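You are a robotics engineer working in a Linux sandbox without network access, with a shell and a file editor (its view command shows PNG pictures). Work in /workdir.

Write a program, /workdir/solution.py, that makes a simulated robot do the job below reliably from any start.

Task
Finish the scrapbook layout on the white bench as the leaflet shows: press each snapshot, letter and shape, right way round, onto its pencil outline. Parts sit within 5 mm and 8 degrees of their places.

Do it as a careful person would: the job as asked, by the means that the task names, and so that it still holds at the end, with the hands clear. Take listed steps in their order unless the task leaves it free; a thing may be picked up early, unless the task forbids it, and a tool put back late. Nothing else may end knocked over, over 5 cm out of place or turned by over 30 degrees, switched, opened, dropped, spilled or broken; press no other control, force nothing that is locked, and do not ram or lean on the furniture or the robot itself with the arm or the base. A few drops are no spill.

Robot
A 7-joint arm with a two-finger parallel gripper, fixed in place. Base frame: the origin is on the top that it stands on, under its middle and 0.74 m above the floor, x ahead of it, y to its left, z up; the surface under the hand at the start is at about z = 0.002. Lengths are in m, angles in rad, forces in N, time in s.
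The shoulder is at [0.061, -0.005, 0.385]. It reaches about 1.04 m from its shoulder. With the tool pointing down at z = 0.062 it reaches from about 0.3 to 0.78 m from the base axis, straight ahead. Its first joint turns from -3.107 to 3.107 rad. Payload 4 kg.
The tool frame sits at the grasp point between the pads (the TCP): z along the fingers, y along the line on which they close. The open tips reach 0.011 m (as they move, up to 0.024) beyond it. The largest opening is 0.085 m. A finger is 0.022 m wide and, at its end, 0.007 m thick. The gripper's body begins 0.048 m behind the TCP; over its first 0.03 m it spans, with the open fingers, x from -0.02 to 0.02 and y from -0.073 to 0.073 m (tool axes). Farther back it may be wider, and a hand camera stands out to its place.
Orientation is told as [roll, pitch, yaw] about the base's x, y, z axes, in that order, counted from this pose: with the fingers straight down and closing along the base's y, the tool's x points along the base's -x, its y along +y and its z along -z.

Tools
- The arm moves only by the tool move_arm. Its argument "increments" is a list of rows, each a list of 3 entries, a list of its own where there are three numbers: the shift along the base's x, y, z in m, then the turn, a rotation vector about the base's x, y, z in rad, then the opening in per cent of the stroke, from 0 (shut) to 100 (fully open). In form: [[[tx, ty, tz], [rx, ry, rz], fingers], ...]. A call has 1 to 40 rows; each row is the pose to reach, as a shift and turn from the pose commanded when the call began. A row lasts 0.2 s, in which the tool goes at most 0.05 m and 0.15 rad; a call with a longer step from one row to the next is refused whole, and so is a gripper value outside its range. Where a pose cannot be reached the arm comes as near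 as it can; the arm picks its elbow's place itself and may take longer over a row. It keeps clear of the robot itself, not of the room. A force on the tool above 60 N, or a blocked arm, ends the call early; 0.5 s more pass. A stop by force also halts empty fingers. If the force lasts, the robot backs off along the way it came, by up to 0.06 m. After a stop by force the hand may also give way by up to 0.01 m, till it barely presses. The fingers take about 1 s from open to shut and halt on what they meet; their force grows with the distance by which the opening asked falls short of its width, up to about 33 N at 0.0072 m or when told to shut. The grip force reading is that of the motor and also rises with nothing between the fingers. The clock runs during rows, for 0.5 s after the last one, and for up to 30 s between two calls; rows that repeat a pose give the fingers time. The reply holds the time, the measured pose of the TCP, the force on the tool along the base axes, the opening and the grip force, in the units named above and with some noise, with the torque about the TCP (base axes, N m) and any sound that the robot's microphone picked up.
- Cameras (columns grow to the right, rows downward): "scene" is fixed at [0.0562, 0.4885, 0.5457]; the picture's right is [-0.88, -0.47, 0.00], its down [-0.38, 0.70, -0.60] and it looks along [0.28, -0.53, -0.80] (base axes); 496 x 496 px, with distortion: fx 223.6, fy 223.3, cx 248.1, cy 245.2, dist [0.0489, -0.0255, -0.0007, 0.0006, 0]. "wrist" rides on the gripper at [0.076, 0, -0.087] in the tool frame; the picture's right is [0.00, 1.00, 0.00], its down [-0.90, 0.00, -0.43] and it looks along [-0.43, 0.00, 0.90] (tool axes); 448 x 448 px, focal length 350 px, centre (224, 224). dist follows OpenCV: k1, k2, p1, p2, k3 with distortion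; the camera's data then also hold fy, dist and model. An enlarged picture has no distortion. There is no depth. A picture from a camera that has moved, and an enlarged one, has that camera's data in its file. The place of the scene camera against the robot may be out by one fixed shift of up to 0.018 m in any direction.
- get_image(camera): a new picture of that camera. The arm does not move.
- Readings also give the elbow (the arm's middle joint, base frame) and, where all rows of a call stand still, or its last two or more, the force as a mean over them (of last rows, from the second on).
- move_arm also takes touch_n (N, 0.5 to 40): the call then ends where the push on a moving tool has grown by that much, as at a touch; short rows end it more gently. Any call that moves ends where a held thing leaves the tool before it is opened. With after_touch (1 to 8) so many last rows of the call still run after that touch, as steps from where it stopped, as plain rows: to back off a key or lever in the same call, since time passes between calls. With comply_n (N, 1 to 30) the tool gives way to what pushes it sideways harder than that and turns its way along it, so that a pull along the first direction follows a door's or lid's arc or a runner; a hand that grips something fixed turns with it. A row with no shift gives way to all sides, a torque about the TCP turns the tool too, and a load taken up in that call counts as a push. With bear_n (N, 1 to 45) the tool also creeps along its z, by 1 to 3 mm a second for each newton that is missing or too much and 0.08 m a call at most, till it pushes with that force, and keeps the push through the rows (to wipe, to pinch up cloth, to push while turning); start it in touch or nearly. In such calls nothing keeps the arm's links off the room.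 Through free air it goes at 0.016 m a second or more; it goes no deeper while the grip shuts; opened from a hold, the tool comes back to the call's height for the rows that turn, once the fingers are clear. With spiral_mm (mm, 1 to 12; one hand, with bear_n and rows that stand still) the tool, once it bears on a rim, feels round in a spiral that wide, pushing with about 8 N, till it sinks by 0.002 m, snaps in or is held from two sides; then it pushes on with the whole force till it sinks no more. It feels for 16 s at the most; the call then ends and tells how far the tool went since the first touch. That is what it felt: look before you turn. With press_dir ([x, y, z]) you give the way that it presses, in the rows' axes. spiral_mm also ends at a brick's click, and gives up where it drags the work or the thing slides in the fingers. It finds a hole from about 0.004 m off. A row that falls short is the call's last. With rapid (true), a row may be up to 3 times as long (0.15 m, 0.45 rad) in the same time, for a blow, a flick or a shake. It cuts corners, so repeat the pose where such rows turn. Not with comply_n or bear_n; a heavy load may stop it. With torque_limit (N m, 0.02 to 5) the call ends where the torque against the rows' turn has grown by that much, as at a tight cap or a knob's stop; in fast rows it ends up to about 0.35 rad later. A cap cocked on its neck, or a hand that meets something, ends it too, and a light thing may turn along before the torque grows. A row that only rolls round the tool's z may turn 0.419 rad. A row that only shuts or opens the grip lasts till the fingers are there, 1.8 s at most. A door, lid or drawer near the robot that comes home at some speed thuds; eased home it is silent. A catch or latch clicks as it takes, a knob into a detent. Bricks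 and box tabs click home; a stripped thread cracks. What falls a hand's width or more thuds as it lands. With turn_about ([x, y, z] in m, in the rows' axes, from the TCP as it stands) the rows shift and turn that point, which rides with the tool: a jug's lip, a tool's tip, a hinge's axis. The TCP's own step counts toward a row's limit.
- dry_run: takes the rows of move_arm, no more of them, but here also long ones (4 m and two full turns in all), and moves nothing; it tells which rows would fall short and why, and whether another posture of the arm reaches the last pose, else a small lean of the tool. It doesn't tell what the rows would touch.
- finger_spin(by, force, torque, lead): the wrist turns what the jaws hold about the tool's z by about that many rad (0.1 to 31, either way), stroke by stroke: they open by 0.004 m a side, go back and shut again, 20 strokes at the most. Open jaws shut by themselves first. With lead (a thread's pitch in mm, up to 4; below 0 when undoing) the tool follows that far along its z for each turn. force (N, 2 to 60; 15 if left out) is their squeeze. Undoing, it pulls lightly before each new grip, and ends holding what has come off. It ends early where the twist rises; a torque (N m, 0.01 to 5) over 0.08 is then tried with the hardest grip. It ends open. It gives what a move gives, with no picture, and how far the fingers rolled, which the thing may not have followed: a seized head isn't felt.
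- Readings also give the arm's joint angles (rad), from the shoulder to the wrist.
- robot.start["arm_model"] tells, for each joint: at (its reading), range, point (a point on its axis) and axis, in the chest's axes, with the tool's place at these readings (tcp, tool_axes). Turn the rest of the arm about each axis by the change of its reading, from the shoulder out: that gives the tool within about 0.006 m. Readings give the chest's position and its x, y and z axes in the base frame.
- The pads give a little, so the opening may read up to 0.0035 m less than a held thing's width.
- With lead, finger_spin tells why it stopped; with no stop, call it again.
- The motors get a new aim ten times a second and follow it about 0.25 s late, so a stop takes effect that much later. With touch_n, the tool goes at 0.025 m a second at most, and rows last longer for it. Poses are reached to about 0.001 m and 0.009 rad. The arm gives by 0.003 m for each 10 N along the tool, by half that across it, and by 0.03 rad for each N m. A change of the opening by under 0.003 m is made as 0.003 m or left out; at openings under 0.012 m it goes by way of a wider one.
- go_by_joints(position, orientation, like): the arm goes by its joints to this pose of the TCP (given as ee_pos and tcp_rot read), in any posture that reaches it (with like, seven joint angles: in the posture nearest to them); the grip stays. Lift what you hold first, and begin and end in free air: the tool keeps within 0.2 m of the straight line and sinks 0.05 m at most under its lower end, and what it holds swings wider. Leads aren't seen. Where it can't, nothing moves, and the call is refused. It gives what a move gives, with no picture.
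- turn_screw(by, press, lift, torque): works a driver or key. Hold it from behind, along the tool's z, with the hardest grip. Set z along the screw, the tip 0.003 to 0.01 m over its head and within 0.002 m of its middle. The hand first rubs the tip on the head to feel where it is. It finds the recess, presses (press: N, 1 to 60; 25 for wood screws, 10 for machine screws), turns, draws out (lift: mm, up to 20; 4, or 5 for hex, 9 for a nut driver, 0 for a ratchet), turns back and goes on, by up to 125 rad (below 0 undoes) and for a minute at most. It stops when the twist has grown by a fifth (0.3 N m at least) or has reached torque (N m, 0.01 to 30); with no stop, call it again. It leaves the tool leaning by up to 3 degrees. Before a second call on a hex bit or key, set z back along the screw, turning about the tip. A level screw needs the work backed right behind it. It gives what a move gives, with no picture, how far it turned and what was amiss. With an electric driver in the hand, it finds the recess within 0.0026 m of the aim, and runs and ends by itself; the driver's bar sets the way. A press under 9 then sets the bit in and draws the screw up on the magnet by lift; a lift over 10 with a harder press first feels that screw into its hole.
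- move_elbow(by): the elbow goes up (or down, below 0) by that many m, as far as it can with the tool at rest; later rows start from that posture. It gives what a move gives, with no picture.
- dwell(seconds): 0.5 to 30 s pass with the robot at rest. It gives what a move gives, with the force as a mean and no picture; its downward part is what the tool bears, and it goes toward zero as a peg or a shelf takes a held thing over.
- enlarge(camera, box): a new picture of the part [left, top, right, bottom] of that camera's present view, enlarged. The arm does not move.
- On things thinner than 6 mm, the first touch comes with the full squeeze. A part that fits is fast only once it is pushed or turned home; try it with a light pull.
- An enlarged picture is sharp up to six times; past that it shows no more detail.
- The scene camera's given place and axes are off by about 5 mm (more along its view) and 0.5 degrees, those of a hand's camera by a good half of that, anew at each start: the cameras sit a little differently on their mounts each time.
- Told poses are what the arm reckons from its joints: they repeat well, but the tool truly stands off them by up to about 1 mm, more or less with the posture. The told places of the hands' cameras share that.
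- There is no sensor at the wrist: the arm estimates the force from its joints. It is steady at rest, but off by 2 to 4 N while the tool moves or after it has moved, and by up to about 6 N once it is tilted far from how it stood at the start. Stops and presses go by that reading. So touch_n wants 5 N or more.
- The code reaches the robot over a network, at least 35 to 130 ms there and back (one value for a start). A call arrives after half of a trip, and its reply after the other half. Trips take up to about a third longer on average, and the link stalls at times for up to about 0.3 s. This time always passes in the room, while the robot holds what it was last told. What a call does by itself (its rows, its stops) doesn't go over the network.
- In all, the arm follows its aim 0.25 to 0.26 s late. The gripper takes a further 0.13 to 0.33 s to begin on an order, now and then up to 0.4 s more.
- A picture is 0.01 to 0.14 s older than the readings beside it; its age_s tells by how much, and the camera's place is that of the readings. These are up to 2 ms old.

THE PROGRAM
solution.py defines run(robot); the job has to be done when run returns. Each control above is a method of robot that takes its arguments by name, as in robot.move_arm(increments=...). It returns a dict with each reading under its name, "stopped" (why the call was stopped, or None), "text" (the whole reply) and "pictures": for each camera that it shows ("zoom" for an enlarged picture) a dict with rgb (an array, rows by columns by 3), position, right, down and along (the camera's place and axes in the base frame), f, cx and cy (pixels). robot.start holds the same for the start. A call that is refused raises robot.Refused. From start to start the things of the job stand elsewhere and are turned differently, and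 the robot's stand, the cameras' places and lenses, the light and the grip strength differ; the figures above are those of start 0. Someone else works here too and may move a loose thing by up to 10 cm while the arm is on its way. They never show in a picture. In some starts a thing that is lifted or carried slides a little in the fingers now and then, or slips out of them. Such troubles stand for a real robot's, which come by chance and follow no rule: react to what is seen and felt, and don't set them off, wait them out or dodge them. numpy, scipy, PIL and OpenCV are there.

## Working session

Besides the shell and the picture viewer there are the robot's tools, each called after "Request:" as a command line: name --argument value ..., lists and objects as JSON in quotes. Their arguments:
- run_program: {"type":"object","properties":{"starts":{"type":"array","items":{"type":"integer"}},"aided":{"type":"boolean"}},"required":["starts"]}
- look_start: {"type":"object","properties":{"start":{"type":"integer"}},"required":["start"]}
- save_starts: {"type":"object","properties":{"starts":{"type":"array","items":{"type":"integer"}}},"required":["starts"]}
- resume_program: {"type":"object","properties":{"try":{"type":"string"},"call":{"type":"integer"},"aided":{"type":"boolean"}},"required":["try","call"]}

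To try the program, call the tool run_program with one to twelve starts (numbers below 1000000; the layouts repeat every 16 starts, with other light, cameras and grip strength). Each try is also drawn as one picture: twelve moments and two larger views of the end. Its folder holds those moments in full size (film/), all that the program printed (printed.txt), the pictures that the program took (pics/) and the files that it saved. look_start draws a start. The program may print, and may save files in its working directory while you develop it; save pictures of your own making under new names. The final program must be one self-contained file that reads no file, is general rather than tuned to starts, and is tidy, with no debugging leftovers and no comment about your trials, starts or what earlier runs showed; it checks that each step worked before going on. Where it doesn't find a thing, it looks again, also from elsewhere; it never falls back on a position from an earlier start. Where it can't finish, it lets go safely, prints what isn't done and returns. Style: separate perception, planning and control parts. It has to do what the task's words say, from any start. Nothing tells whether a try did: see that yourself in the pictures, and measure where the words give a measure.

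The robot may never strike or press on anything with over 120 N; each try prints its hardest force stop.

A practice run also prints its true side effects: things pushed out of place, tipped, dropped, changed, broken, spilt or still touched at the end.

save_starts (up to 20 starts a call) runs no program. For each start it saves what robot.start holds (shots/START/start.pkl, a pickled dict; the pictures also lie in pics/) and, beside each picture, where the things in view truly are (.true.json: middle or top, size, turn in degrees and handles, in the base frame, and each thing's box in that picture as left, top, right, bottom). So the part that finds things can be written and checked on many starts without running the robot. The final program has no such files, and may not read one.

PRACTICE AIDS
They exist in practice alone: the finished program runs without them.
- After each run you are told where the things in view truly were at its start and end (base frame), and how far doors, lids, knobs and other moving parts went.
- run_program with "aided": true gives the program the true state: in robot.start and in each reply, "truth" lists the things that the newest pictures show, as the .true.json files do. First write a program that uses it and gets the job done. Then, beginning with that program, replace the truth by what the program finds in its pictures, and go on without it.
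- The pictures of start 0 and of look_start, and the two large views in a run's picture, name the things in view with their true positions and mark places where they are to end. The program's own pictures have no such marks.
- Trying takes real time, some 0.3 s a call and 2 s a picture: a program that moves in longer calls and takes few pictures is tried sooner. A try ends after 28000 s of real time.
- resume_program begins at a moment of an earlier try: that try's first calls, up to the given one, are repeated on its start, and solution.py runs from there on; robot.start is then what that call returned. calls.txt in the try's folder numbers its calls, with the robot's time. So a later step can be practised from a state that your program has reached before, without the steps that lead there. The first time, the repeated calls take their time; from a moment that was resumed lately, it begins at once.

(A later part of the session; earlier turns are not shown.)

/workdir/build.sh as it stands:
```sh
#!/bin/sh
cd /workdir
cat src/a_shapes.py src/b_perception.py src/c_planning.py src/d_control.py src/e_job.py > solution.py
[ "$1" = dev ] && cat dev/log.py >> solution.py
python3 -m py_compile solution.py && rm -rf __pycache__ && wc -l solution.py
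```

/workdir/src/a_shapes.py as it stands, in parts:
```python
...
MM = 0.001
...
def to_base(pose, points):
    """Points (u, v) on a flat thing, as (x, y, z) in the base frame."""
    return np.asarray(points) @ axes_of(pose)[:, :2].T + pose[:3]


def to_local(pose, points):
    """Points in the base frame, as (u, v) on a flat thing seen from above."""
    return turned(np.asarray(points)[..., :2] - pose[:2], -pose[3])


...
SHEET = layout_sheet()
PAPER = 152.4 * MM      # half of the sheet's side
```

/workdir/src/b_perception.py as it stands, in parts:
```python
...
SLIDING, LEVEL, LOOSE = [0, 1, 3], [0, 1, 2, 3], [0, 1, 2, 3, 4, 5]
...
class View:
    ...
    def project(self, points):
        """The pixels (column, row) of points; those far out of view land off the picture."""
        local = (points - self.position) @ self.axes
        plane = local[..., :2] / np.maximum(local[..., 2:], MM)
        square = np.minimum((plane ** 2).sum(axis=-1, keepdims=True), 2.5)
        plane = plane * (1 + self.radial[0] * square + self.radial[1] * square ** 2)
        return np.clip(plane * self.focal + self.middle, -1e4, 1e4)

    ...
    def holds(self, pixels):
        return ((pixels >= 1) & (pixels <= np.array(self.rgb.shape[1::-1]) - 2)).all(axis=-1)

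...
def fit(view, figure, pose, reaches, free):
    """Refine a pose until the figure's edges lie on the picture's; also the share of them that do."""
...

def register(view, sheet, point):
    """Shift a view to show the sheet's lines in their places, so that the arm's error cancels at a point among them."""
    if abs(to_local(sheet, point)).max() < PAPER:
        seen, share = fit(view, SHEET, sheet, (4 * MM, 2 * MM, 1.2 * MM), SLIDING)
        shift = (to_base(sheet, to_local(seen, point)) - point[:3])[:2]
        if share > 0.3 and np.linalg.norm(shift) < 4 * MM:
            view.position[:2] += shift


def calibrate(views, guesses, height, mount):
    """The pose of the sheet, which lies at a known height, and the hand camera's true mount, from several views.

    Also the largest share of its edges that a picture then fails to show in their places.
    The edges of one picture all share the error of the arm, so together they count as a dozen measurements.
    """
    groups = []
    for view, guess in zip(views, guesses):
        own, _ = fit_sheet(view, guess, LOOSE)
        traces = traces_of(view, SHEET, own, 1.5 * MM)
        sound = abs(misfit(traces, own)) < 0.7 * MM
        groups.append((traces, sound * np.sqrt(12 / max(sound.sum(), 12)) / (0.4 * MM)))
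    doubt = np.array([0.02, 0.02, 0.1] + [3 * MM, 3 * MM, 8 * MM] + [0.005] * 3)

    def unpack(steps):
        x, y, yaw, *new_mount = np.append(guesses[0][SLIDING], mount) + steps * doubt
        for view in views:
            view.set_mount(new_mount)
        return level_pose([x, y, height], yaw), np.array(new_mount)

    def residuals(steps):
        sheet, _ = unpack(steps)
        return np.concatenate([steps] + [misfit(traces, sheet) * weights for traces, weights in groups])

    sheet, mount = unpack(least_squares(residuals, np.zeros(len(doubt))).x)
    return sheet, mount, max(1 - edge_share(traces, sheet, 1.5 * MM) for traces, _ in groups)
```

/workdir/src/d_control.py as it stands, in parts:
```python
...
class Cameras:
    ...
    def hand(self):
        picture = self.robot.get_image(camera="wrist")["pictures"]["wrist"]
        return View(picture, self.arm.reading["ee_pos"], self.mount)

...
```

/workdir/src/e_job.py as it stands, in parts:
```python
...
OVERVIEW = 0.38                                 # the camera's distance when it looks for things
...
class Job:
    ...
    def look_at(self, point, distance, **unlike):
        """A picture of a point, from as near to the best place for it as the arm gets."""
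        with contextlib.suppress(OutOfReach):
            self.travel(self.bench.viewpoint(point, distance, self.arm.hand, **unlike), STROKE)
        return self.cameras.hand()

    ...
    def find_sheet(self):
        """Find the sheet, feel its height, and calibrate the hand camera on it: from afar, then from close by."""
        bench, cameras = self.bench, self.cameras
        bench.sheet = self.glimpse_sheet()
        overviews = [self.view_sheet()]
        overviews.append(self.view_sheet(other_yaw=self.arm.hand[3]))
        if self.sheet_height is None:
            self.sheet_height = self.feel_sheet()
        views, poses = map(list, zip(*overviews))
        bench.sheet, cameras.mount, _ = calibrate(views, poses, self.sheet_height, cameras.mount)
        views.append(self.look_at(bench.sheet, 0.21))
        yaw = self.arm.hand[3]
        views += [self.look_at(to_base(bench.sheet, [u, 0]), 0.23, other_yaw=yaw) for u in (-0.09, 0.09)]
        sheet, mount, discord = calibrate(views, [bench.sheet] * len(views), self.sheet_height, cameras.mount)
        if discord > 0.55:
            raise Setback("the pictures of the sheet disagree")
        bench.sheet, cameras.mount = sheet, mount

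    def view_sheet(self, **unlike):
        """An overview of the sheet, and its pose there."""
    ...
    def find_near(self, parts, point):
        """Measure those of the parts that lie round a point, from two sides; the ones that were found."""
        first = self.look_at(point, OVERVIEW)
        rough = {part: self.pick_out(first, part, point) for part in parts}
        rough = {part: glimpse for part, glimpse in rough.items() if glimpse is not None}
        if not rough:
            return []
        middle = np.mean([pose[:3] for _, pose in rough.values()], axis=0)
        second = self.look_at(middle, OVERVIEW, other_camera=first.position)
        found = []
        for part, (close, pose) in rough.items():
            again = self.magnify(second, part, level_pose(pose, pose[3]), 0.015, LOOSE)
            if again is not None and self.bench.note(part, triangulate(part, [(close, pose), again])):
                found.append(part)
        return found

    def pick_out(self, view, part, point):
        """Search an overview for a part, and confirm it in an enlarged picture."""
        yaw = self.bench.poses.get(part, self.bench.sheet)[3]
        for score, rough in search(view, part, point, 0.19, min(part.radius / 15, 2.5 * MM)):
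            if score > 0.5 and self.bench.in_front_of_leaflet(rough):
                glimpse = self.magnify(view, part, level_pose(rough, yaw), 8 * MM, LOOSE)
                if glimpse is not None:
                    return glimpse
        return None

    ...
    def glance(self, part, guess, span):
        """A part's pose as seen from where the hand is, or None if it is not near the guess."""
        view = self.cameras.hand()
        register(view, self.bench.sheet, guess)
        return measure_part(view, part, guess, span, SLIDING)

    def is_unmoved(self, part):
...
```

```bash
cd /workdir && cat src/a_shapes.py && ls old runs dev
```

```text
"""Finish the scrapbook layout: lay and press each part onto its pencil outline.

The file has five parts: what the things look like, perception, planning, control, and the job.
Lengths are in m and angles in rad, except where a drawing is given in mm.

A flat thing's pose is [x, y, z, yaw, tilt_x, tilt_y]: the middle of its face, the direction of its
u axis (to the right as one reads it; v is up), and a tilt about the base's x and y axes.
The hand's pose is [x, y, z, yaw, lean]: the TCP, a turn about the vertical, and a lean about the
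closing axis that raises the camera's side.
"""
import contextlib
import itertools
from collections import namedtuple
from dataclasses import dataclass, field, replace

import cv2
import numpy as np
from scipy.ndimage import gaussian_filter1d, map_coordinates
from scipy.optimize import least_squares
from scipy.spatial.transform import Rotation

MM = 0.001
TURN = 2 * np.pi


class Setback(Exception):
    """A step did not work; the message says what was seen or felt."""


class Obstacle(Setback):
    """The hand met something that was not known to be there."""


class OutOfReach(Setback):
    """The arm came only near a pose."""


def wrapped(angle, period=TURN):
    return (angle + period / 2) % period - period / 2


def turned(points, angle):
    c, s = np.cos(angle), np.sin(angle)
    return np.asarray(points, float) @ np.array([[c, s], [-s, c]])


def level_pose(point, yaw):
    return np.array([*point[:3], yaw, 0.0, 0.0])


def axes_of(pose):
    """A flat thing's u axis, v axis and normal, as columns."""
    return cv2.Rodrigues(np.append(pose[4:], 0.0))[0] @ cv2.Rodrigues(np.array([0.0, 0.0, pose[3]]))[0]


def to_base(pose, points):
    """Points (u, v) on a flat thing, as (x, y, z) in the base frame."""
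    return np.asarray(points) @ axes_of(pose)[:, :2].T + pose[:3]


def to_local(pose, points):
    """Points in the base frame, as (u, v) on a flat thing seen from above."""
    return turned(np.asarray(points)[..., :2] - pose[:2], -pose[3])


def raised(pose, height):
    result = np.array(pose, float)
    result[2] += height
    return result


# ======================================================================================
# What the things look like
# ======================================================================================

def polygon(text):
    return MM * np.array([point.split(",") for point in text.split()], float)


def box(left, bottom, right, top):
    return MM * np.array([[left, bottom], [right, bottom], [right, top], [left, top]], float)


def oval(width, height):
    angles = np.linspace(0, TURN, 40, endpoint=False)
    return MM / 2 * np.column_stack([width * np.cos(angles), height * np.sin(angles)])


def petals(radius):
    """Six round petals of this radius (mm), one of them pointing up."""
    angles = np.linspace(0, TURN, 96, endpoint=False)
    aside = wrapped(angles - TURN / 4, TURN / 6)
    reach = 14.5 * np.cos(aside) + np.sqrt(radius ** 2 - (14.5 * np.sin(aside)) ** 2)
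    return MM * reach[:, None] * np.column_stack([np.cos(angles), np.sin(angles)])


def mirrored(right_half):
    return np.vstack([right_half, right_half[-2:0:-1] * [-1, 1]])


def hull(points, margin):
    """The convex hull of the points, grown by a margin (mm)."""
    cloud = (points[:, None] + oval(2 * margin, 2 * margin)).reshape(-1, 2) / MM
    ring = cv2.approxPolyDP(cv2.convexHull(cloud.astype(np.float32)), 0.1, True)
    return MM * ring[:, 0].astype(float)


def depth_within(points, point):
    """How far a point lies within the convex hull of points, as seen from above."""
    ring = cv2.convexHull((points[:, :2] / MM).astype(np.float32))
    return MM * cv2.pointPolygonTest(ring, (point[:2] / MM).tolist(), True)


def border_points(rings, spacing):
    """Points along the borders of an area (its outer ring, then its holes), and normals out of it."""
    points, normals = [], []
    for index, ring in enumerate(rings):
        anticlockwise = cv2.contourArea((ring / MM).astype(np.float32), oriented=True) > 0
        sign = 1 if anticlockwise == (index == 0) else -1
        for start, side in zip(ring, np.roll(ring, -1, axis=0) - ring):
            length = np.linalg.norm(side)
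            count = max(1, round(length / spacing))
            points += [start + side * (k + 0.5) / count for k in range(count)]
            normals += [sign * np.array([side[1], -side[0]]) / length] * count
    return np.array(points), np.array(normals)


# A tint turns a colour picture into a grey one in which the wanted colour is bright.
def tint(red, green, blue):
    return lambda rgb: rgb @ np.array([red, green, blue], np.float32)


def whiteness(rgb):
    return rgb.min(axis=-1)


YELLOW, RED, BLUE, GREEN = tint(0.5, 0.5, -1), tint(1, -1, 0), tint(-1, 0, 1), tint(0, 1, -1)
LIGHT, DARK = tint(0.5, 0.4, 0.1), tint(-0.5, -0.4, -0.1)

# Within `region`, the area `bright` stands out in the tint.  Both are lists of rings.
Patch = namedtuple("Patch", "tint bright region")
# Places where the tint drops along the normal or, for a drawn line, peaks.  A `wall` of the same colour may lie below.
Edges = namedtuple("Edges", "tint points normals is_line wall")
# The fingers close through `centre`, along the direction `angle`, on this width.
Grip = namedtuple("Grip", "angle centre width penalty")


@dataclass(eq=False)
class Figure:
    """A flat thing as the cameras see it."""
    name: str
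    patches: list
    edges: list
    symmetry: int = 1

    @property
    def radius(self):
        return max(np.linalg.norm(ring, axis=1).max() for p in self.patches for ring in p.region)


@dataclass(eq=False)
class Part(Figure):
    place: np.ndarray = None      # the middle of its pencil outline on the sheet
    outline: np.ndarray = None    # that outline, about its middle
    rim: np.ndarray = None        # the part's own footprint
    thickness: float = 0.007
    block: tuple = (20, 24)       # mm; the size of the block on which it is set out
    squeeze: float = 0.008        # by how much the fingers are told to close beyond its width
    hardest_grip: float = 14.0    # N; foam that takes more at that squeeze is jammed between the pads
    grips: list = field(default_factory=list)


def squashed(part, grip, width):
    """A part as it looks when the fingers have squeezed it to a width."""
    along = turned([1, 0], grip.angle)
    scale = np.eye(2) - max(1 - width / grip.width, 0) * np.outer(along, along)
    patches = [Patch(p.tint, *([ring @ scale for ring in rings] for rings in (p.bright, p.region)))
               for p in part.patches]
    return replace(part, patches=patches, edges=[e._replace(points=e.points @ scale) for e in part.edges])


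def edges_of(colour, rings, spacing=1.2 * MM, is_line=False, wall=0.0):
    return Edges(colour, *border_points(rings, spacing), is_line, wall)


def grip(degrees, u, v, width, penalty=0.0):
    return Grip(np.radians(degrees), MM * np.array([u, v]), MM * width, penalty)


def snapshot(name, colour, u):
    """A photo with a white border, wide at the bottom, in a coloured frame."""
    frame, border, photo = box(-28, -41, 28, 41), box(-23, -35, 23, 35), box(-21.5, -26.2, 21.5, 33.5)
    patches = [Patch(colour, [frame, border], [frame, photo]), Patch(whiteness, [border, photo], [frame])]
    return Part(f"{name} snapshot", patches, [edges_of(whiteness, [border], 2 * MM)],
                place=MM * np.array([u, 0]), outline=box(-29, -42, 29, 42), rim=frame, thickness=0.006,
                block=(36, 60), squeeze=0.0035, hardest_grip=np.inf,
                grips=[grip(0, 0, 0, 56), grip(0, 0, 18, 56, 0.5), grip(0, 0, -18, 56, 0.5)])


def letter(name, place, grip_u, grip_v, *glyph, symmetry=1):
    """A yellow glyph on a dark foam base.  Taken by its top and bottom, it fits between neighbours."""
    base = hull(glyph[0], 2)
    width = np.ptp(base[:, 0]) / MM
    return Part(f"letter {name}", [Patch(YELLOW, list(glyph), [base])], [edges_of(YELLOW, glyph)], symmetry,
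                place=MM * np.array(place), outline=hull(glyph[0], 3), rim=base,
                grips=[grip(90, grip_u, 0, 40), grip(0, 0, grip_v, width, 1.0)])


def shape(name, colour, place, rings, outline, grips, symmetry=1):
    """A foam shape of one colour; further rings are light dots on it."""
    thickness = 0.0065
    edges = [edges_of(colour, rings[:1], wall=thickness)] + [edges_of(YELLOW, [dot]) for dot in rings[1:]]
    return Part(name, [Patch(colour, rings, [hull(rings[0], 3)])], edges, symmetry,
                place=MM * np.array(place), outline=outline, rim=rings[0], thickness=thickness, grips=grips)


SNAPSHOTS = [snapshot("green", GREEN, 88), snapshot("pink", RED, 0), snapshot("teal", BLUE, -88)]

TITLE = [
    letter("P", (11.4, 106.7), -5, 6,
           polygon("-13.4,18 -13.4,9.2 -10.4,9.2 -10.4,-9.2 -13.4,-9.2 -13.4,-18 1.5,-18 1.5,-9.2 -1.1,-9.2 "
                   "-1.1,-5.9 5.7,-5.1 8.1,-4.1 10.6,-2.1 12.1,0.2 13.3,4.1 13.5,7.8 12.7,11.1 9.7,15.1 "
                   "5,17.6 2.3,18"),
           polygon("-1.1,9.1 1.6,9 3.3,7.9 3.8,5.5 2.9,3.9 0.8,3.1 -1.1,3.1")),
    letter("O", (-28.3, 106.7), 0, 0, oval(29, 36), oval(11.8, 17.2), symmetry=2),
    letter("R", (-68.3, 106.7), -4, -5,
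           polygon("-14.4,18 -14.4,9.2 -11.5,9.2 -11.5,-9.2 -14.4,-9.2 -14.4,-18 0.1,-18 0.1,-9.2 -2.4,-9.2 "
                   "-2.4,-4.8 0.5,-5.1 1.8,-6.5 3.7,-18 14.4,-18 14.4,-8.8 11.7,-8.8 10.6,-3.8 9.4,-1.5 "
                   "12.2,2.6 12.9,6.1 12.4,10.7 10.6,14.2 8.1,16.4 4.3,17.9"),
           polygon("-2.4,9.1 0.8,9.1 2.5,8.5 3.4,7.2 3.1,5.1 1,4 -2.4,4")),
    letter("C", (-108.3, 106.7), 0.5, -1,
           polygon("-0.4,18 -3.5,17.3 -6.3,16 -10.8,11.9 -12.4,9.2 -13.8,5.5 -14.5,-1.4 -12.9,-8 -11.1,-11.5 "
                   "-9.3,-13.7 -6.6,-15.8 -4,-17.1 -1.2,-17.8 1.7,-18 6.3,-16.8 9.9,-14.4 13,-10.4 14.4,-6.1 "
                   "6.2,-3.5 4.8,-6.2 2.8,-8 0,-8.5 -1.7,-8 -3.9,-5.9 -5.2,-3 -5.6,0.6 -4.9,4 -2.8,7.2 "
                   "-1.4,8.2 0.6,8.6 3.5,7.8 6,4.9 13.4,4.9 13.4,14.8 8.5,14.8 4.8,17.3")),
]

SUBTITLE = [
    letter("N", (108.3, -106.7), 0, 10,
           polygon("-14.4,18 -14.4,9.2 -12.2,9.2 -12.2,-9.2 -14.4,-9.2 -14.4,-18 -2.2,-18 -2.2,-9.2 -4.4,-9.2 "
                   "-4.4,-0.4 4.7,-18 12.3,-18 12.3,9.2 14.4,9.2 14.4,18 2.2,18 2.2,9.2 4.4,9.2 4.4,0.4 -4.7,18")),
    letter("U", (68.3, -106.7), 0, 12,
           polygon("-14.4,18 -14.4,9.2 -11.9,9.2 -11.8,-5.3 -11,-8.9 -9.6,-12.1 -6.7,-15.6 -3.2,-17.5 0.7,-18 "
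                   "5.5,-16.6 9.4,-13 11.6,-7.7 12.2,-3.7 12.2,9.2 14.4,9.2 14.4,18 0.9,18 0.9,9.2 3.8,9.2 "
                   "3.9,-3.5 3,-7.2 1.8,-8.1 -0.4,-8.3 -2.4,-7.1 -3.4,-3.8 -3.4,9.2 -0.9,9.2 -0.9,18")),
    letter("F", (28.4, -106.7), -4, 9,
           polygon("-12.4,18 -12.4,8.5 -9.5,8.5 -9.5,-9.2 -12.4,-9.2 -12.4,-18 2.4,-18 2.4,-9.2 -0.6,-9.2 "
                   "-0.6,-4.9 5.4,-4.9 5.4,4 12.4,4 12.4,18"),
           box(-0.6, 4.5, 3.6, 8.4)),
]

SHAPES = [
    shape("flower", BLUE, (-89.6, -106.7), [petals(7.5), oval(12, 12)], petals(8.2),
          [grip(0, 0, 0, 40), grip(60, 0, 0, 40, 0.4), grip(120, 0, 0, 40, 0.4)], symmetry=6),
    shape("heart", RED, (99.4, 104.3),
          [mirrored(polygon("0,-15.3 2.3,-12.8 4.1,-11.2 13.6,-4.4 17.8,-0.7 19.6,1.2 21.3,4.1 21.9,7.1 21.3,9.9 "
                            "20,12 16.7,14.1 13.6,15.1 10.1,15.3 6.7,14.7 4.2,13.7 1.7,12 0,10.2"))],
          mirrored(polygon("0,-16.1 2.4,-13.9 6.3,-10.5 14.2,-4.9 17.6,-2 19.9,0.4 21.7,3.2 22.7,7 22.1,9.9 "
                           "20.2,12.8 17.5,14.6 13.9,15.8 9.6,15.9 6,15.3 3.4,14 0,11.5")),
          [grip(0, 0, 7, 44), grip(90, 0, 0, 30.6, 0.6)]),
]

STEPS = [SNAPSHOTS, TITLE, SUBTITLE, SHAPES]    # steps 2 to 5 of the leaflet; step 1 is the sheet
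PARTS = [part for step in STEPS for part in step]
LETTERS = TITLE + SUBTITLE


def layout_sheet():
    """Dark paper with a light band across it and a white card, on a teal mat."""
    paper, band, card = box(-152.4, -152.4, 152.4, 152.4), box(-152.4, -66, 152.4, 66), box(-56.6, -129, -0.6, -85)
    with_mat = box(-180, -152.4, 180, 152.4)
    patches = [Patch(LIGHT, [band, card], [with_mat]), Patch(RED, [paper], [with_mat])]
    edges = [edges_of(LIGHT, [band], 6 * MM), edges_of(LIGHT, [card], 3 * MM)]
    edges += [edges_of(DARK if part in SNAPSHOTS else LIGHT, [part.outline + part.place], 4 * MM, is_line=True)
              for part in PARTS]
    return Figure("layout sheet", patches, edges)


SHEET = layout_sheet()
PAPER = 152.4 * MM      # half of the sheet's side
dev:
base.py
cal0.py
cal2.py
cal3.py
drop.py
e1.py
e2.py
e3.py
e4.py
end.py
glyphs.pkl
grips.py
held.py
kin.py
lg.sh
log.py
m0.npy
model0.py
model1.py
outlines.pkl
reg.pkl
reg1.pkl
reg1.py
reg2.py
reg3.py
reg4.py
reg5.py
reg_data.py
reg_data2.py
rows.pkl
sheet.npy
show.py
t1.py
t10.py
t11.py
t12.py
t13.py
t14.py
t2.py
t3.py
t4.py
t5.py
t6.py
t7.py
t8.py
t9.py
tri2.py
tri3.py
x1.py
x2.py
x3.py
x4.py
x5.py
x6.py

old:
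src_010
src_011
src_020
src_025
src_028
src_029

runs:
002_start3
003_start0
004_start0
005_start0
006_start0
007_start0
008_start0
009_start0
010_start1
010_start3
010_start9
011_start1
011_start2
011_start3
011_start4
011_start5
011_start6
012_start1
013_start1
014_start1
015_start4
016_start1
016_start2
016_start4
016_start5
016_start7
016_start9
017_start5
018_start5
019_start0
019_start10
019_start3
019_start6
020_start10
020_start11
020_start13
020_start14
020_start6
021_start13
022_start10
022_start11
022_start13
022_start14
023_start0
023_start12
023_start15
023_start3
023_start5
023_start8
024_start1
024_start10
024_start7
024_start9
025_start17
025_start18
025_start20
025_start22
025_start23
025_start25
026_start0
026_start15
026_start17
026_start18
026_start23
026_start25
027_start1
027_start15
027_start18
027_start23
027_start25
027_start7
028_start12
028_start14
028_start3
028_start9
029_start1008
029_start1009
029_start1010
029_start1011
029_start1012
029_start1013
029_start1014
029_start1015
029_start1016
029_start1017
029_start1018
029_start1019
030_start1013
031_start1011
031_start1013
031_start1015
031_start1016
032_start1015
033_start1015
034_start1011
034_start1013
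034_start1015
034_start23
035_start1010
035_start1011
035_start1013
035_start1017
```

```bash
cd /workdir && cat dev/reg5.py; echo ------; cat dev/reg4.py; echo -----; sed -n '/^class Bench/,/def note_blocks/p' src/c_planning.py; grep -h "register" runs/034_*/log.txt | head -30
```

```text
import sys,pickle,re,numpy as np,glob
sys.path.insert(0,'/workdir/dev')
from reg_data2 import *
from multiprocessing import Pool
cv2.setNumThreads(1); MM=1e-3
def one(r):
    v=view_of(r); sheet=r['sheet']; point=r['pose']
    n=sum(v.holds(v.project(S.to_base(sheet,e.points))).sum() for e in S.SHEET.edges)
    seen,share=S.fit(v,S.SHEET,sheet,(4*MM,2*MM,1.2*MM),S.SLIDING)
    t=S.to_local(r['true_sheet'],r['true'])
    return n,share,1e3*np.linalg.norm(S.to_local(sheet,point)-t),1e3*np.linalg.norm(S.to_local(seen,point)-t),abs(S.to_local(sheet,point)).max()<0.1524,r['tilt']
D=load('runs/02[678]_*')+load('runs/030*')
with Pool(2) as p: a=np.array(p.map(one,D),float)
a=a[a[:,5]<2]
for on in(0,1):
  for lo,hi in((12,50),(50,100),(100,150),(150,250),(250,900)):
    s=a[(a[:,4]==on)&(a[:,0]>=lo)&(a[:,0]<hi)&(a[:,1]>0.3)]
    if len(s): print('on sheet' if on else 'beside  ',lo,hi,len(s),'before rms %.1f max %.1f  after rms %.1f max %.1f'%(np.sqrt((s[:,2]**2).mean()),s[:,2].max(),np.sqrt((s[:,3]**2).mean()),s[:,3].max()))
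------
import sys,pickle,numpy as np,collections
sys.path.insert(0,'/workdir/dev')
from reg_data import *
D=pickle.load(open('dev/reg.pkl','rb')); MM=1e-3
P={p.name:p for p in S.PARTS}
acc=collections.defaultdict(list)
names=['band','card']+[p.name for p in S.PARTS]
for r in D:
    if r['kind']!='laid' or r['ctx']!='carry' or '028' in r['run'] or '030' in r['run']: continue
    v=view_of(r); k=S.PARTS.index(P[r['name']])
    for i,(nm,e) in enumerate(zip(names,S.SHEET.edges)):
        t=S.trace(v,e,r['sheet'],2*MM)
        if len(t.points)<3: continue
        m=S.misfit([t],r['sheet'])*1e3
        state='' if i<2 else ('covered' if i-2<=k else 'open')
        nm=nm.split()[-1] if 'snap' in nm else ('outline' if i>=2 else nm)
        for side,n in (('+u',[1,0]),('-u',[-1,0]),('+v',[0,1]),('-v',[0,-1])):
            s=t.normals@n>0.9
            if s.sum()>=2: acc[nm,state,side].append((np.median(m[s]),s.sum()))
for k in sorted(acc):
    a=np.array(acc[k]); print(k,len(a),'outward %.2f sd %.2f pts %.0f'%(np.median(a[:,0]),a[:,0].std(),a[:,1].mean()))
-----
class Bench:
    """What is known of the bench: the sheet, where each part was last seen, and the room for the hand."""

    def __init__(self, linkage, scene_camera):
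        self.linkage, self.shoulder = linkage, linkage.shoulder
        self.scene_camera = np.array(scene_camera)
        self.sheet = None
        self.poses = {}
        self.blocks = []
        self.felt = []

    def goal(self, part):
        return outline_pose(self.sheet, part)

    def in_front_of_leaflet(self, point):
        u, v = to_local(self.sheet, point)
        return v < 0.215 or abs(u) > 0.4

    def floor(self, point):
        """The height of the bare sheet, mat or bench top at a point."""
        if self.sheet is None:
            return 0.0
        u, v = abs(to_local(self.sheet, point))
        return self.sheet[2] - (0 if max(u, v) < PAPER else MM if u < 0.41 and v < 0.165 else 4 * MM)

    def on_floor(self, part, pose):
        """The pose that a part would have here if it lay flat on the sheet, the mat or the bench."""
        return level_pose([*pose[:2], self.floor(pose) + part.thickness], pose[3])

    def lies_flat(self, part, pose):
        return pose[2] + 0.02 * np.linalg.norm(pose[4:]) < self.on_floor(part, pose)[2] + 3 * MM

    def supports(self, but):
        """The level tops on which a part may lie, each as points (x, y, top): blocks, and parts that lie flat."""
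        return self.blocks + [to_base(pose, part.rim) for part, pose in self.poses.items()
                              if part is not but and self.lies_flat(part, pose)]

    def settled(self, part, pose):
        """A measured pose, made exact in its height and tilt if the part lies level on the floor or on a support."""
        if self.lies_flat(part, pose):
            return self.on_floor(part, pose)
        for top in self.supports(but=part):
            on_top = level_pose([*pose[:2], top[0, 2] + part.thickness], pose[3])
            if depth_within(top, pose) > 2 * MM and is_near(pose, on_top, (MM, 6 * MM, 0.01)):
                return on_top
        return pose

    def note(self, part, pose):
        """Record a part's pose, unless no part can lie like that; whether it was recorded."""
        if not -4 * MM < pose[2] - self.on_floor(part, pose)[2] < 25 * MM:
            return False
        self.poses[part] = self.settled(part, pose)
        return True

    def note_blocks(self):
    register [0. 0.] at [330. -39.]
    register [ 0.  -0.4] at [88. -0.]
    register [-0.3 -0.3] at [88. -0.]
    register [-0.2 -0.1] at [88.  0.]
    register [0. 0.] at [235. -39.]
    register [-0.2 -0.6] at [0. 0.]
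    register [-0.1 -0.3] at [0. 0.]
    register [-0.3 -0.4] at [ 1. -0.]
    register [0. 0.] at [281.  80.]
    register [-0.4 -0.3] at [-88.   0.]
    register [-0.3 -0.6] at [-88.   0.]
    register [-0.4 -0.5] at [-88.   1.]
    register [0. 0.] at [-357.    7.]
    register [-0.4  0.6] at [ 11. 107.]
    register [-0.4  0.6] at [ 11. 107.]
    register [-0.4  0.5] at [ 12. 106.]
    register [0. 0.] at [-225.  -70.]
    register [-0.4  0.5] at [-28. 107.]
    register [-0.3  0.6] at [-28. 107.]
    register [-0.4  0.7] at [-29. 107.]
    register [-0.1  0.4] at [-28. 107.]
    register [-0.3  0.2] at [-28. 107.]
    register [-0.3  0.3] at [-28. 106.]
    register [-0.2  0.4] at [-28. 107.]
    register [-0.1  0.4] at [-28. 107.]
    register [-0.1  0.3] at [-28. 106.]
    register [0.  0.3] at [-28. 107.]
    register [0.  0.1] at [-28. 107.]
    register [-0.1  0.2] at [-28. 106.]
    register [ 0.2 -0. ] at [-28. 107.]
```

```bash
cd /workdir && time python3 dev/reg5.py 2>&1 | tail -20
```

```text
beside   12 50 7 before rms 1.2 max 2.5  after rms 8.4 max 21.7
beside   50 100 26 before rms 1.1 max 2.7  after rms 1.2 max 3.5
beside   100 150 23 before rms 0.9 max 1.7  after rms 1.2 max 2.4
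beside   150 250 14 before rms 1.0 max 1.9  after rms 1.1 max 2.1
beside   250 900 26 before rms 1.0 max 2.3  after rms 1.7 max 5.5
on sheet 150 250 4 before rms 1.2 max 1.8  after rms 1.1 max 1.5
on sheet 250 900 38 before rms 0.8 max 1.6  after rms 0.9 max 1.9
real	0m8.447s
user	0m15.729s
sys	0m0.248s
```

```bash
cd /workdir && cp -r src old/src_035 && python3 - <<'E'
import re
p='src/b_perception.py'; s=open(p).read()
old=s[s.index('def register('):s.index('def calibrate(')]
new='''def register(view, sheet, point):
    """Shift a view to show the sheet's lines in their places, so that the arm's error cancels near a point."""
    if sum(view.holds(view.project(to_base(sheet, edges.points))).sum() for edges in SHEET.edges) >= 100:
        seen, share = fit(view, SHEET, sheet, (4 * MM, 2 * MM, 1.2 * MM), SLIDING)
        shift = (to_base(sheet, to_local(seen, point)) - point[:3])[:2]
        if share > 0.3 and np.linalg.norm(shift) < 5 * MM:
            view.anchor[:2] += shift
            view.position[:2] += shift


'''
open(p,'w').write(s.replace(old,new))
p='src/e_job.py'; s=open(p).read()
s=s.replace('''        first = self.look_at(point, OVERVIEW)
''','''        first = self.overview(point)
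''')
s=s.replace('''        second = self.look_at(middle, OVERVIEW, other_camera=first.position)
''','''        second = self.overview(middle, other_camera=first.position)
''')
s=s.replace('''    def pick_out(self, view, part, point):''','''    def overview(self, point, **unlike):
        """A picture of all that lies round a point, lined up on the sheet."""
        view = self.look_at(point, OVERVIEW, **unlike)
        register(view, self.bench.sheet, point)
        return view

    def pick_out(self, view, part, point):''')
s=s.replace('''        view = self.cameras.hand()
        register(view, self.bench.sheet, guess)
''','''        view = self.cameras.hand()
        if abs(to_local(self.bench.sheet, guess)).max() < PAPER:
            register(view, self.bench.sheet, guess)
''')
s=s.replace('''        overviews = [self.view_sheet()]
        overviews.append(self.view_sheet(other_yaw=self.arm.hand[3]))''','''        glimpses = [self.view_sheet()]
        glimpses.append(self.view_sheet(other_yaw=self.arm.hand[3]))''').replace("zip(*overviews))","zip(*glimpses))")
open(p,'w').write(s)
E
diff -r old/src_035 src; ./build.sh dev; awk 'length>120' src/*.py
```

```text
diff -r old/src_035/b_perception.py src/b_perception.py
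210,211c210,211
<     """Shift a view to show the sheet's lines in their places, so that the arm's error cancels at a point among them."""
<     if abs(to_local(sheet, point)).max() < PAPER:
---
>     """Shift a view to show the sheet's lines in their places, so that the arm's error cancels near a point."""
>     if sum(view.holds(view.project(to_base(sheet, edges.points))).sum() for edges in SHEET.edges) >= 100:
214c214,215
<         if share > 0.3 and np.linalg.norm(shift) < 4 * MM:
---
>         if share > 0.3 and np.linalg.norm(shift) < 5 * MM:
>             view.anchor[:2] += shift
diff -r old/src_035/e_job.py src/e_job.py
134,135c134,135
<         overviews = [self.view_sheet()]
<         overviews.append(self.view_sheet(other_yaw=self.arm.hand[3]))
---
>         glimpses = [self.view_sheet()]
>         glimpses.append(self.view_sheet(other_yaw=self.arm.hand[3]))
138c138
<         views, poses = map(list, zip(*overviews))
---
>         views, poses = map(list, zip(*glimpses))
201c201
<         first = self.look_at(point, OVERVIEW)
---
>         first = self.overview(point)
207c207
<         second = self.look_at(middle, OVERVIEW, other_camera=first.position)
---
>         second = self.overview(middle, other_camera=first.position)
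214a215,220
>     def overview(self, point, **unlike):
>         """A picture of all that lies round a point, lined up on the sheet."""
>         view = self.look_at(point, OVERVIEW, **unlike)
>         register(view, self.bench.sheet, point)
>         return view
> 
246c252,253
<         register(view, self.bench.sheet, guess)
---
>         if abs(to_local(self.bench.sheet, guess)).max() < PAPER:
>             register(view, self.bench.sheet, guess)
1716 solution.py
```

Request:
run_program --starts '[1013,1008,1012]' --aided true

```text
start 1013: the program ran to its end; ended at 680 s after 509 calls; force stops 0; side effects: none; picture: runs/036_start1013/film.png
truly, at the start (base frame, m): foam sticker c middle [0.318, 0.411, 0.014], turned -90.0 degrees; foam sticker r middle [0.396, 0.477, 0.014], turned -90.0 degrees; foam sticker o middle [0.24, 0.345, 0.014], turned -90.0 degrees; foam sticker p middle [0.318, 0.477, 0.014], turned -90.0 degrees; foam sticker f middle [0.24, 0.477, 0.014], turned -90.0 degrees; foam sticker u middle [0.396, 0.411, 0.014], turned -90.0 degrees; foam sticker n middle [0.318, 0.345, 0.014], turned -90.0 degrees; teal framed snapshot middle [0.39, -0.162, 0.014], turned -90.0 degrees; pink framed snapshot middle [0.27, -0.115, 0.014], turned -90.0 degrees; green framed snapshot middle [0.27, -0.21, 0.014], turned -90.0 degrees; red foam heart middle [0.237, 0.411, 0.014], turned -90.0 degrees; blue foam flower middle [0.396, 0.345, 0.015], turned -90.0 degrees; scrapbook layout leaflet middle [0.581, 0.122, 0.133], turned -91.0 degrees
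truly, at the end (base frame, m): foam sticker c middle [0.418, 0.228, 0.008], turned -91.0 degrees; foam sticker r middle [0.418, 0.187, 0.008], turned -90.0 degrees; foam sticker o middle [0.417, 0.146, 0.008], turned -90.0 degrees; foam sticker p middle [0.418, 0.107, 0.008], turned -91.0 degrees; foam sticker f middle [0.204, 0.092, 0.008], turned -90.0 degrees; foam sticker u middle [0.203, 0.053, 0.008], turned -90.0 degrees; foam sticker n middle [0.203, 0.013, 0.008], turned -91.0 degrees; teal framed snapshot middle [0.309, 0.208, 0.007], turned -91.0 degrees; pink framed snapshot middle [0.309, 0.12, 0.007], turned -90.0 degrees; green framed snapshot middle [0.309, 0.033, 0.007], turned -90.0 degrees; red foam heart middle [0.416, 0.02, 0.007], turned -90.0 degrees; blue foam flower middle [0.203, 0.209, 0.008], turned -91.0 degrees; pencil marked layout sheet middle [0.31, 0.12, 0.004], turned -90.0 degrees; scrapbook layout leaflet middle [0.581, 0.122, 0.133], turned -91.0 degrees
While laying the letter C: stopped in row 10: the held thing left the tool; the commanded pose is now the measured one
While laying the letter U: stopped in row 13: the held thing left the tool; the commanded pose is now the measured one
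All parts are pressed onto their outlines.
FINAL green:1.4/0 pink:1.0/0 teal:1.0/-1 P:2.1/-1 O:2.3/0 R:1.8/0 C:1.3/-1 N:1.3/-1 U:1.3/0 F:0.8/0 flower:0.7/-1 heart:1.8/0
real 815 cpu 68 calls 509

start 1008: the program ran to its end; ended at 586 s after 440 calls; force stops 0; side effects: none; picture: runs/036_start1008/film.png
truly, at the start (base frame, m): foam sticker c middle [0.318, 0.411, 0.014], turned -90.0 degrees; foam sticker r middle [0.396, 0.477, 0.014], turned -90.0 degrees; foam sticker o middle [0.24, 0.345, 0.014], turned -90.0 degrees; foam sticker p middle [0.318, 0.477, 0.014], turned -90.0 degrees; foam sticker f middle [0.24, 0.477, 0.014], turned -90.0 degrees; foam sticker u middle [0.396, 0.411, 0.014], turned -90.0 degrees; foam sticker n middle [0.318, 0.345, 0.014], turned -90.0 degrees; teal framed snapshot middle [0.39, -0.162, 0.014], turned -90.0 degrees; pink framed snapshot middle [0.27, -0.115, 0.014], turned -90.0 degrees; green framed snapshot middle [0.27, -0.21, 0.014], turned -90.0 degrees; red foam heart middle [0.237, 0.411, 0.014], turned -90.0 degrees; blue foam flower middle [0.396, 0.345, 0.015], turned -90.0 degrees; scrapbook layout leaflet middle [0.586, 0.114, 0.133], turned -89.0 degrees; pencil marked layout sheet middle [0.31, 0.12, 0.004], turned -90.0 degrees
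truly, at the end (base frame, m): foam sticker c middle [0.417, 0.228, 0.008], turned -90.0 degrees; foam sticker r middle [0.416, 0.189, 0.008], turned -91.0 degrees; foam sticker o middle [0.417, 0.148, 0.008], turned -90.0 degrees; foam sticker p middle [0.417, 0.109, 0.008], turned -91.0 degrees; foam sticker f middle [0.203, 0.091, 0.008], turned -90.0 degrees; foam sticker u middle [0.202, 0.051, 0.008], turned -90.0 degrees; foam sticker n middle [0.202, 0.011, 0.008], turned -90.0 degrees; teal framed snapshot middle [0.31, 0.208, 0.007], turned -91.0 degrees; pink framed snapshot middle [0.31, 0.12, 0.007], turned -90.0 degrees; green framed snapshot middle [0.31, 0.032, 0.007], turned -90.0 degrees; red foam heart middle [0.414, 0.021, 0.007], turned -90.0 degrees; blue foam flower middle [0.204, 0.21, 0.008], turned -90.0 degrees; pencil marked layout sheet middle [0.31, 0.12, 0.004], turned -90.0 degrees; scrapbook layout leaflet middle [0.586, 0.114, 0.133], turned -89.0 degrees
All parts are pressed onto their outlines.
FINAL green:0.0/0 pink:0.0/0 teal:0.0/-1 P:0.5/-1 O:0.4/0 R:1.0/-1 C:0.4/0 N:1.5/0 U:1.5/0 F:0.7/0 flower:0.8/0 heart:0.5/0
real 692 cpu 63 calls 440

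start 1012: the program ran to its end; ended at 760 s after 533 calls; force stops 0; side effects: none; picture: runs/036_start1012/film.png
truly, at the start (base frame, m): foam sticker c middle [0.318, 0.411, 0.014], turned -90.0 degrees; foam sticker r middle [0.396, 0.477, 0.014], turned -90.0 degrees; foam sticker o middle [0.24, 0.345, 0.014], turned -90.0 degrees; foam sticker p middle [0.318, 0.477, 0.014], turned -90.0 degrees; foam sticker f middle [0.24, 0.477, 0.014], turned -90.0 degrees; foam sticker u middle [0.396, 0.411, 0.014], turned -90.0 degrees; foam sticker n middle [0.318, 0.345, 0.014], turned -90.0 degrees; teal framed snapshot middle [0.39, -0.162, 0.014], turned -90.0 degrees; pink framed snapshot middle [0.27, -0.115, 0.014], turned -90.0 degrees; green framed snapshot middle [0.27, -0.21, 0.014], turned -90.0 degrees; red foam heart middle [0.237, 0.411, 0.014], turned -90.0 degrees; blue foam flower middle [0.396, 0.345, 0.015], turned -90.0 degrees; pencil marked layout sheet middle [0.31, 0.12, 0.004], turned -90.0 degrees; scrapbook layout leaflet middle [0.582, 0.115, 0.133], turned -91.0 degrees
truly, at the end (base frame, m): foam sticker c middle [0.417, 0.228, 0.008], turned -89.0 degrees; foam sticker r middle [0.417, 0.189, 0.008], turned -91.0 degrees; foam sticker o middle [0.417, 0.147, 0.008], turned -91.0 degrees; foam sticker p middle [0.417, 0.108, 0.008], turned -91.0 degrees; foam sticker f middle [0.203, 0.091, 0.008], turned -91.0 degrees; foam sticker u middle [0.203, 0.051, 0.008], turned -90.0 degrees; foam sticker n middle [0.202, 0.012, 0.008], turned -90.0 degrees; teal framed snapshot middle [0.31, 0.208, 0.007], turned -90.0 degrees; pink framed snapshot middle [0.31, 0.12, 0.007], turned -90.0 degrees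; green framed snapshot middle [0.31, 0.032, 0.007], turned -90.0 degrees; red foam heart middle [0.414, 0.02, 0.007], turned -90.0 degrees; blue foam flower middle [0.204, 0.21, 0.008], turned -90.0 degrees; pencil marked layout sheet middle [0.31, 0.12, 0.004], turned -90.0 degrees; scrapbook layout leaflet middle [0.582, 0.115, 0.133], turned -91.0 degrees
While laying the green snapshot: stopped in row 11: the held thing left the tool; the commanded pose is now the measured one
While laying the pink snapshot: stopped in row 5: the held thing left the tool; the commanded pose is now the measured one
While laying the letter O: stopped in row 5: the held thing left the tool; the commanded pose is now the measured one
All parts are pressed onto their outlines.
FINAL green:0.0/0 pink:0.0/0 teal:0.0/0 P:0.7/-1 O:1.3/-1 R:0.8/-1 C:0.4/1 N:1.3/0 U:0.8/0 F:0.7/-1 flower:0.8/0 heart:0.7/0
real 873 cpu 73 calls 533
```

```bash
cd /workdir && for r in runs/036_*; do echo == $r; grep -E "triang|calibrate" $r/log.txt | cut -c1-170 | head -34; done
```

```text
== runs/036_start1008
    calibrate [0.3086 0.1222 0.0071 4.7133] [0.3116 0.1194 0.0074 4.7137] -> [0.3094 0.12   0.0038 4.7135 0.     0.    ] mount [0.000124, -0.03143, -0.10735, 0.000531, -0
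    calibrate [0.3094 0.12   0.0038 4.7135] [0.3094 0.12   0.0038 4.7135] -> [0.3097 0.12   0.0038 4.7106 0.     0.    ] mount [0.001376, -0.030456, -0.107532, 0.003094, 
    triang letter P [ 0.3175  0.4768  0.0162  4.7123  0.0385 -0.0066] tiltdeg 2.2 err [-0.5 -0.2 -1.8 -0. ] tilt 0
    triang letter O [0.2396 0.3448 0.0164 4.7208 0.0107 0.0229] tiltdeg 1.4 err [-0.4 -0.2 -1.6  0.5] tilt 0
    triang letter R [0.3955 0.4768 0.0163 4.7136 0.0297 0.0009] tiltdeg 1.7 err [-0.5 -0.2 -1.7  0.1] tilt 0
    triang letter C [0.3176 0.4108 0.0163 4.7126 0.0339 0.0001] tiltdeg 1.9 err [-0.4 -0.2 -1.7  0. ] tilt 0
    triang letter N [0.3176 0.3448 0.0165 4.7137 0.0153 0.0002] tiltdeg 0.9 err [-0.4 -0.2 -1.5  0.1] tilt 0
    triang letter U [ 0.3954  0.4108  0.0163  4.712   0.029  -0.0126] tiltdeg 1.8 err [-0.6 -0.2 -1.7 -0. ] tilt 0
    triang letter F [ 0.2395  0.4768  0.0162  4.7092  0.0416 -0.0072] tiltdeg 2.4 err [-0.5 -0.2 -1.8 -0.2] tilt 0
    triang flower [ 0.3956  0.3449  0.017   4.7118 -0.0099  0.0015] tiltdeg 0.6 err [-0.4 -0.1 -2.  -0. ] tilt 0
    triang heart [0.2368 0.4108 0.0169 4.7107 0.023  0.0216] tiltdeg 1.8 err [-0.2 -0.2 -1.1 -0.1] tilt 0
    triang green snapshot [ 0.2703 -0.2094  0.0172  4.7122 -0.0102  0.0038] tiltdeg 0.6 err [ 0.3  0.6  0.2 -0. ] tilt 0
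    triang pink snapshot [ 0.2702 -0.1147  0.017   4.7128 -0.0078  0.0051] tiltdeg 0.5 err [0.2 0.3 0.  0. ] tilt 0
    triang teal snapshot [ 0.39   -0.1615  0.017   4.7135 -0.0197 -0.0019] tiltdeg 1.1 err [-0.   0.5 -0.   0.1] tilt 0
== runs/036_start1012
    calibrate [0.3098 0.1188 0.0043 4.7044] [0.3087 0.1197 0.0045 4.7041] -> [0.3095 0.1196 0.0039 4.7043 0.     0.    ] mount [0.000103, -0.032349, -0.11043, 0.003713, 0
    calibrate [0.3095 0.1196 0.0039 4.7043] [0.3095 0.1196 0.0039 4.7043] -> [0.3097 0.1197 0.0039 4.7093 0.     0.    ] mount [0.000217, -0.031594, -0.110616, 0.005739, 
    triang letter P [ 0.3179  0.4764  0.0161  4.7112  0.0378 -0.007 ] tiltdeg 2.2 err [-0.1 -0.6 -1.9 -0.1] tilt 0
    triang letter O [0.2399 0.3446 0.0163 4.7204 0.0114 0.0257] tiltdeg 1.6 err [-0.1 -0.4 -1.7  0.5] tilt 0
    triang letter R [ 0.3958  0.4763  0.0162  4.7126  0.0267 -0.0001] tiltdeg 1.5 err [-0.2 -0.7 -1.8  0. ] tilt 0
    triang letter C [ 0.3179  0.4105  0.0162  4.7121  0.0323 -0.0034] tiltdeg 1.9 err [-0.1 -0.5 -1.8 -0. ] tilt 0
    triang letter N [0.3178 0.3445 0.0164 4.7123 0.0169 0.0009] tiltdeg 1.0 err [-0.2 -0.5 -1.6 -0. ] tilt 0
    triang letter U [ 0.3956  0.4104  0.0162  4.7103  0.0307 -0.0147] tiltdeg 2.0 err [-0.4 -0.6 -1.8 -0.1] tilt 0
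    triang letter F [ 0.24    0.4764  0.0162  4.7082  0.0376 -0.0071] tiltdeg 2.2 err [-0.  -0.6 -1.8 -0.2] tilt 0
    triang flower [ 0.3958  0.3445  0.017   4.7122 -0.0021 -0.0022] tiltdeg 0.2 err [-0.2 -0.5 -2.  -0. ] tilt 0
    triang heart [0.2371 0.4105 0.0167 4.7103 0.0193 0.02  ] tiltdeg 1.6 err [ 0.1 -0.5 -1.3 -0.1] tilt 0
    triang green snapshot [ 0.2698 -0.2098  0.0172  4.7099 -0.0176  0.0085] tiltdeg 1.1 err [-0.2  0.2  0.2 -0.1] tilt 0
    triang pink snapshot [ 0.2698 -0.115   0.0168  4.7111 -0.0161  0.0132] tiltdeg 1.2 err [-0.2 -0.  -0.2 -0.1] tilt 0
    triang teal snapshot [ 0.3895 -0.1621  0.0168  4.7119 -0.0213 -0.0011] tiltdeg 1.2 err [-0.5 -0.1 -0.2 -0. ] tilt 0
    triang green snapshot [0.3065 0.0156 0.0099 4.7151 0.0177 0.0088] tiltdeg 1.1 err [-0.5 -0.4 -0.1  0.2] tilt 0
    triang pink snapshot [ 0.275  -0.0779  0.0137  4.713  -0.1549  0.0045] tiltdeg 8.9 err [-1.   0.1 -4.3  0. ] tilt 10
    triang pink snapshot [ 0.3436 -0.0857  0.0082  4.6382 -0.0291  0.0165] tiltdeg 1.9 err [-0.4 -0.7 -0.8 -0.3] tilt 0
    triang teal snapshot [ 0.3894 -0.1621  0.0166  4.7116 -0.0041  0.0054] tiltdeg 0.4 err [-0.6 -0.1 -0.4 -0. ] tilt 0
    triang letter O [ 0.2728  0.298   0.008   4.7059 -0.0357  0.0157] tiltdeg 2.2 err [-0.2 -1.  -2.  -0.4] tilt 0
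== runs/036_start1013
    calibrate [0.3135 0.1209 0.0004 4.7121] [0.3108 0.1209 0.0003 4.7112] -> [0.3121 0.1202 0.0037 4.7118 0.     0.    ] mount [0.001145, -0.030126, -0.113365, -0.001193,
    calibrate [0.3121 0.1202 0.0037 4.7118] [0.3121 0.1202 0.0037 4.7118] -> [0.3114 0.1203 0.0037 4.7066 0.     0.    ] mount [0.00186, -0.030706, -0.113864, -0.003493, 
    triang letter P [ 0.3207  0.4766  0.0169  4.7053  0.0128 -0.0094] tiltdeg 0.9 err [ 2.7 -0.4 -1.1 -0.4] tilt 0
    triang letter O [ 0.2419  0.345   0.0156  4.6958 -0.0201  0.0089] tiltdeg 1.3 err [ 1.9 -0.  -2.4 -1. ] tilt 0
    triang letter R [ 0.3985  0.4762  0.0176  4.7068  0.0172 -0.0218] tiltdeg 1.6 err [ 2.5 -0.8 -0.4 -0.3] tilt 0
    triang letter C [ 0.3204  0.4108  0.0167  4.7128 -0.0361 -0.0052] tiltdeg 2.1 err [ 2.4 -0.2 -1.3  0. ] tilt 0
    triang letter N [ 0.3199  0.3445  0.0156  4.7086 -0.0364 -0.0001] tiltdeg 2.1 err [ 1.9 -0.5 -2.4 -0.2] tilt 0
    triang letter U [ 0.398   0.4103  0.0166  4.7098 -0.0333 -0.0169] tiltdeg 2.1 err [ 2.  -0.7 -1.4 -0.1] tilt 0
    triang letter F [0.2427 0.477  0.0162 4.7051 0.0051 0.0007] tiltdeg 0.3 err [ 2.7 -0.  -1.8 -0.4] tilt 0
    triang flower [ 0.3978  0.3445  0.018   4.7089  0.0256 -0.0239] tiltdeg 2.0 err [ 1.8 -0.5 -1.  -0.2] tilt 0
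    triang heart [0.2396 0.4109 0.0167 4.7009 0.0216 0.0017] tiltdeg 1.2 err [ 2.6 -0.1 -1.3 -0.7] tilt 0
    triang green snapshot [ 0.2701 -0.2088  0.0166  4.7081 -0.0145 -0.0003] tiltdeg 0.8 err [ 0.1  1.2 -0.4 -0.2] tilt 0
    triang pink snapshot [ 0.2706 -0.114   0.0168  4.7077 -0.0033 -0.002 ] tiltdeg 0.2 err [ 0.6  1.  -0.2 -0.3] tilt 0
    triang teal snapshot [ 0.39   -0.1615  0.0167  4.7071 -0.022   0.0019] tiltdeg 1.3 err [-0.   0.5 -0.3 -0.3] tilt 0
    triang letter C [ 0.401   0.2647  0.0088  4.6972 -0.0285 -0.0035] tiltdeg 1.6 err [ 1.  -0.3 -2.2  0.1] tilt 0
    triang letter U [0.2887 0.2051 0.0159 4.7213 0.0152 0.0035] tiltdeg 0.9 err [ 1.7  0.1 -1.1 -0.5] tilt 0
```

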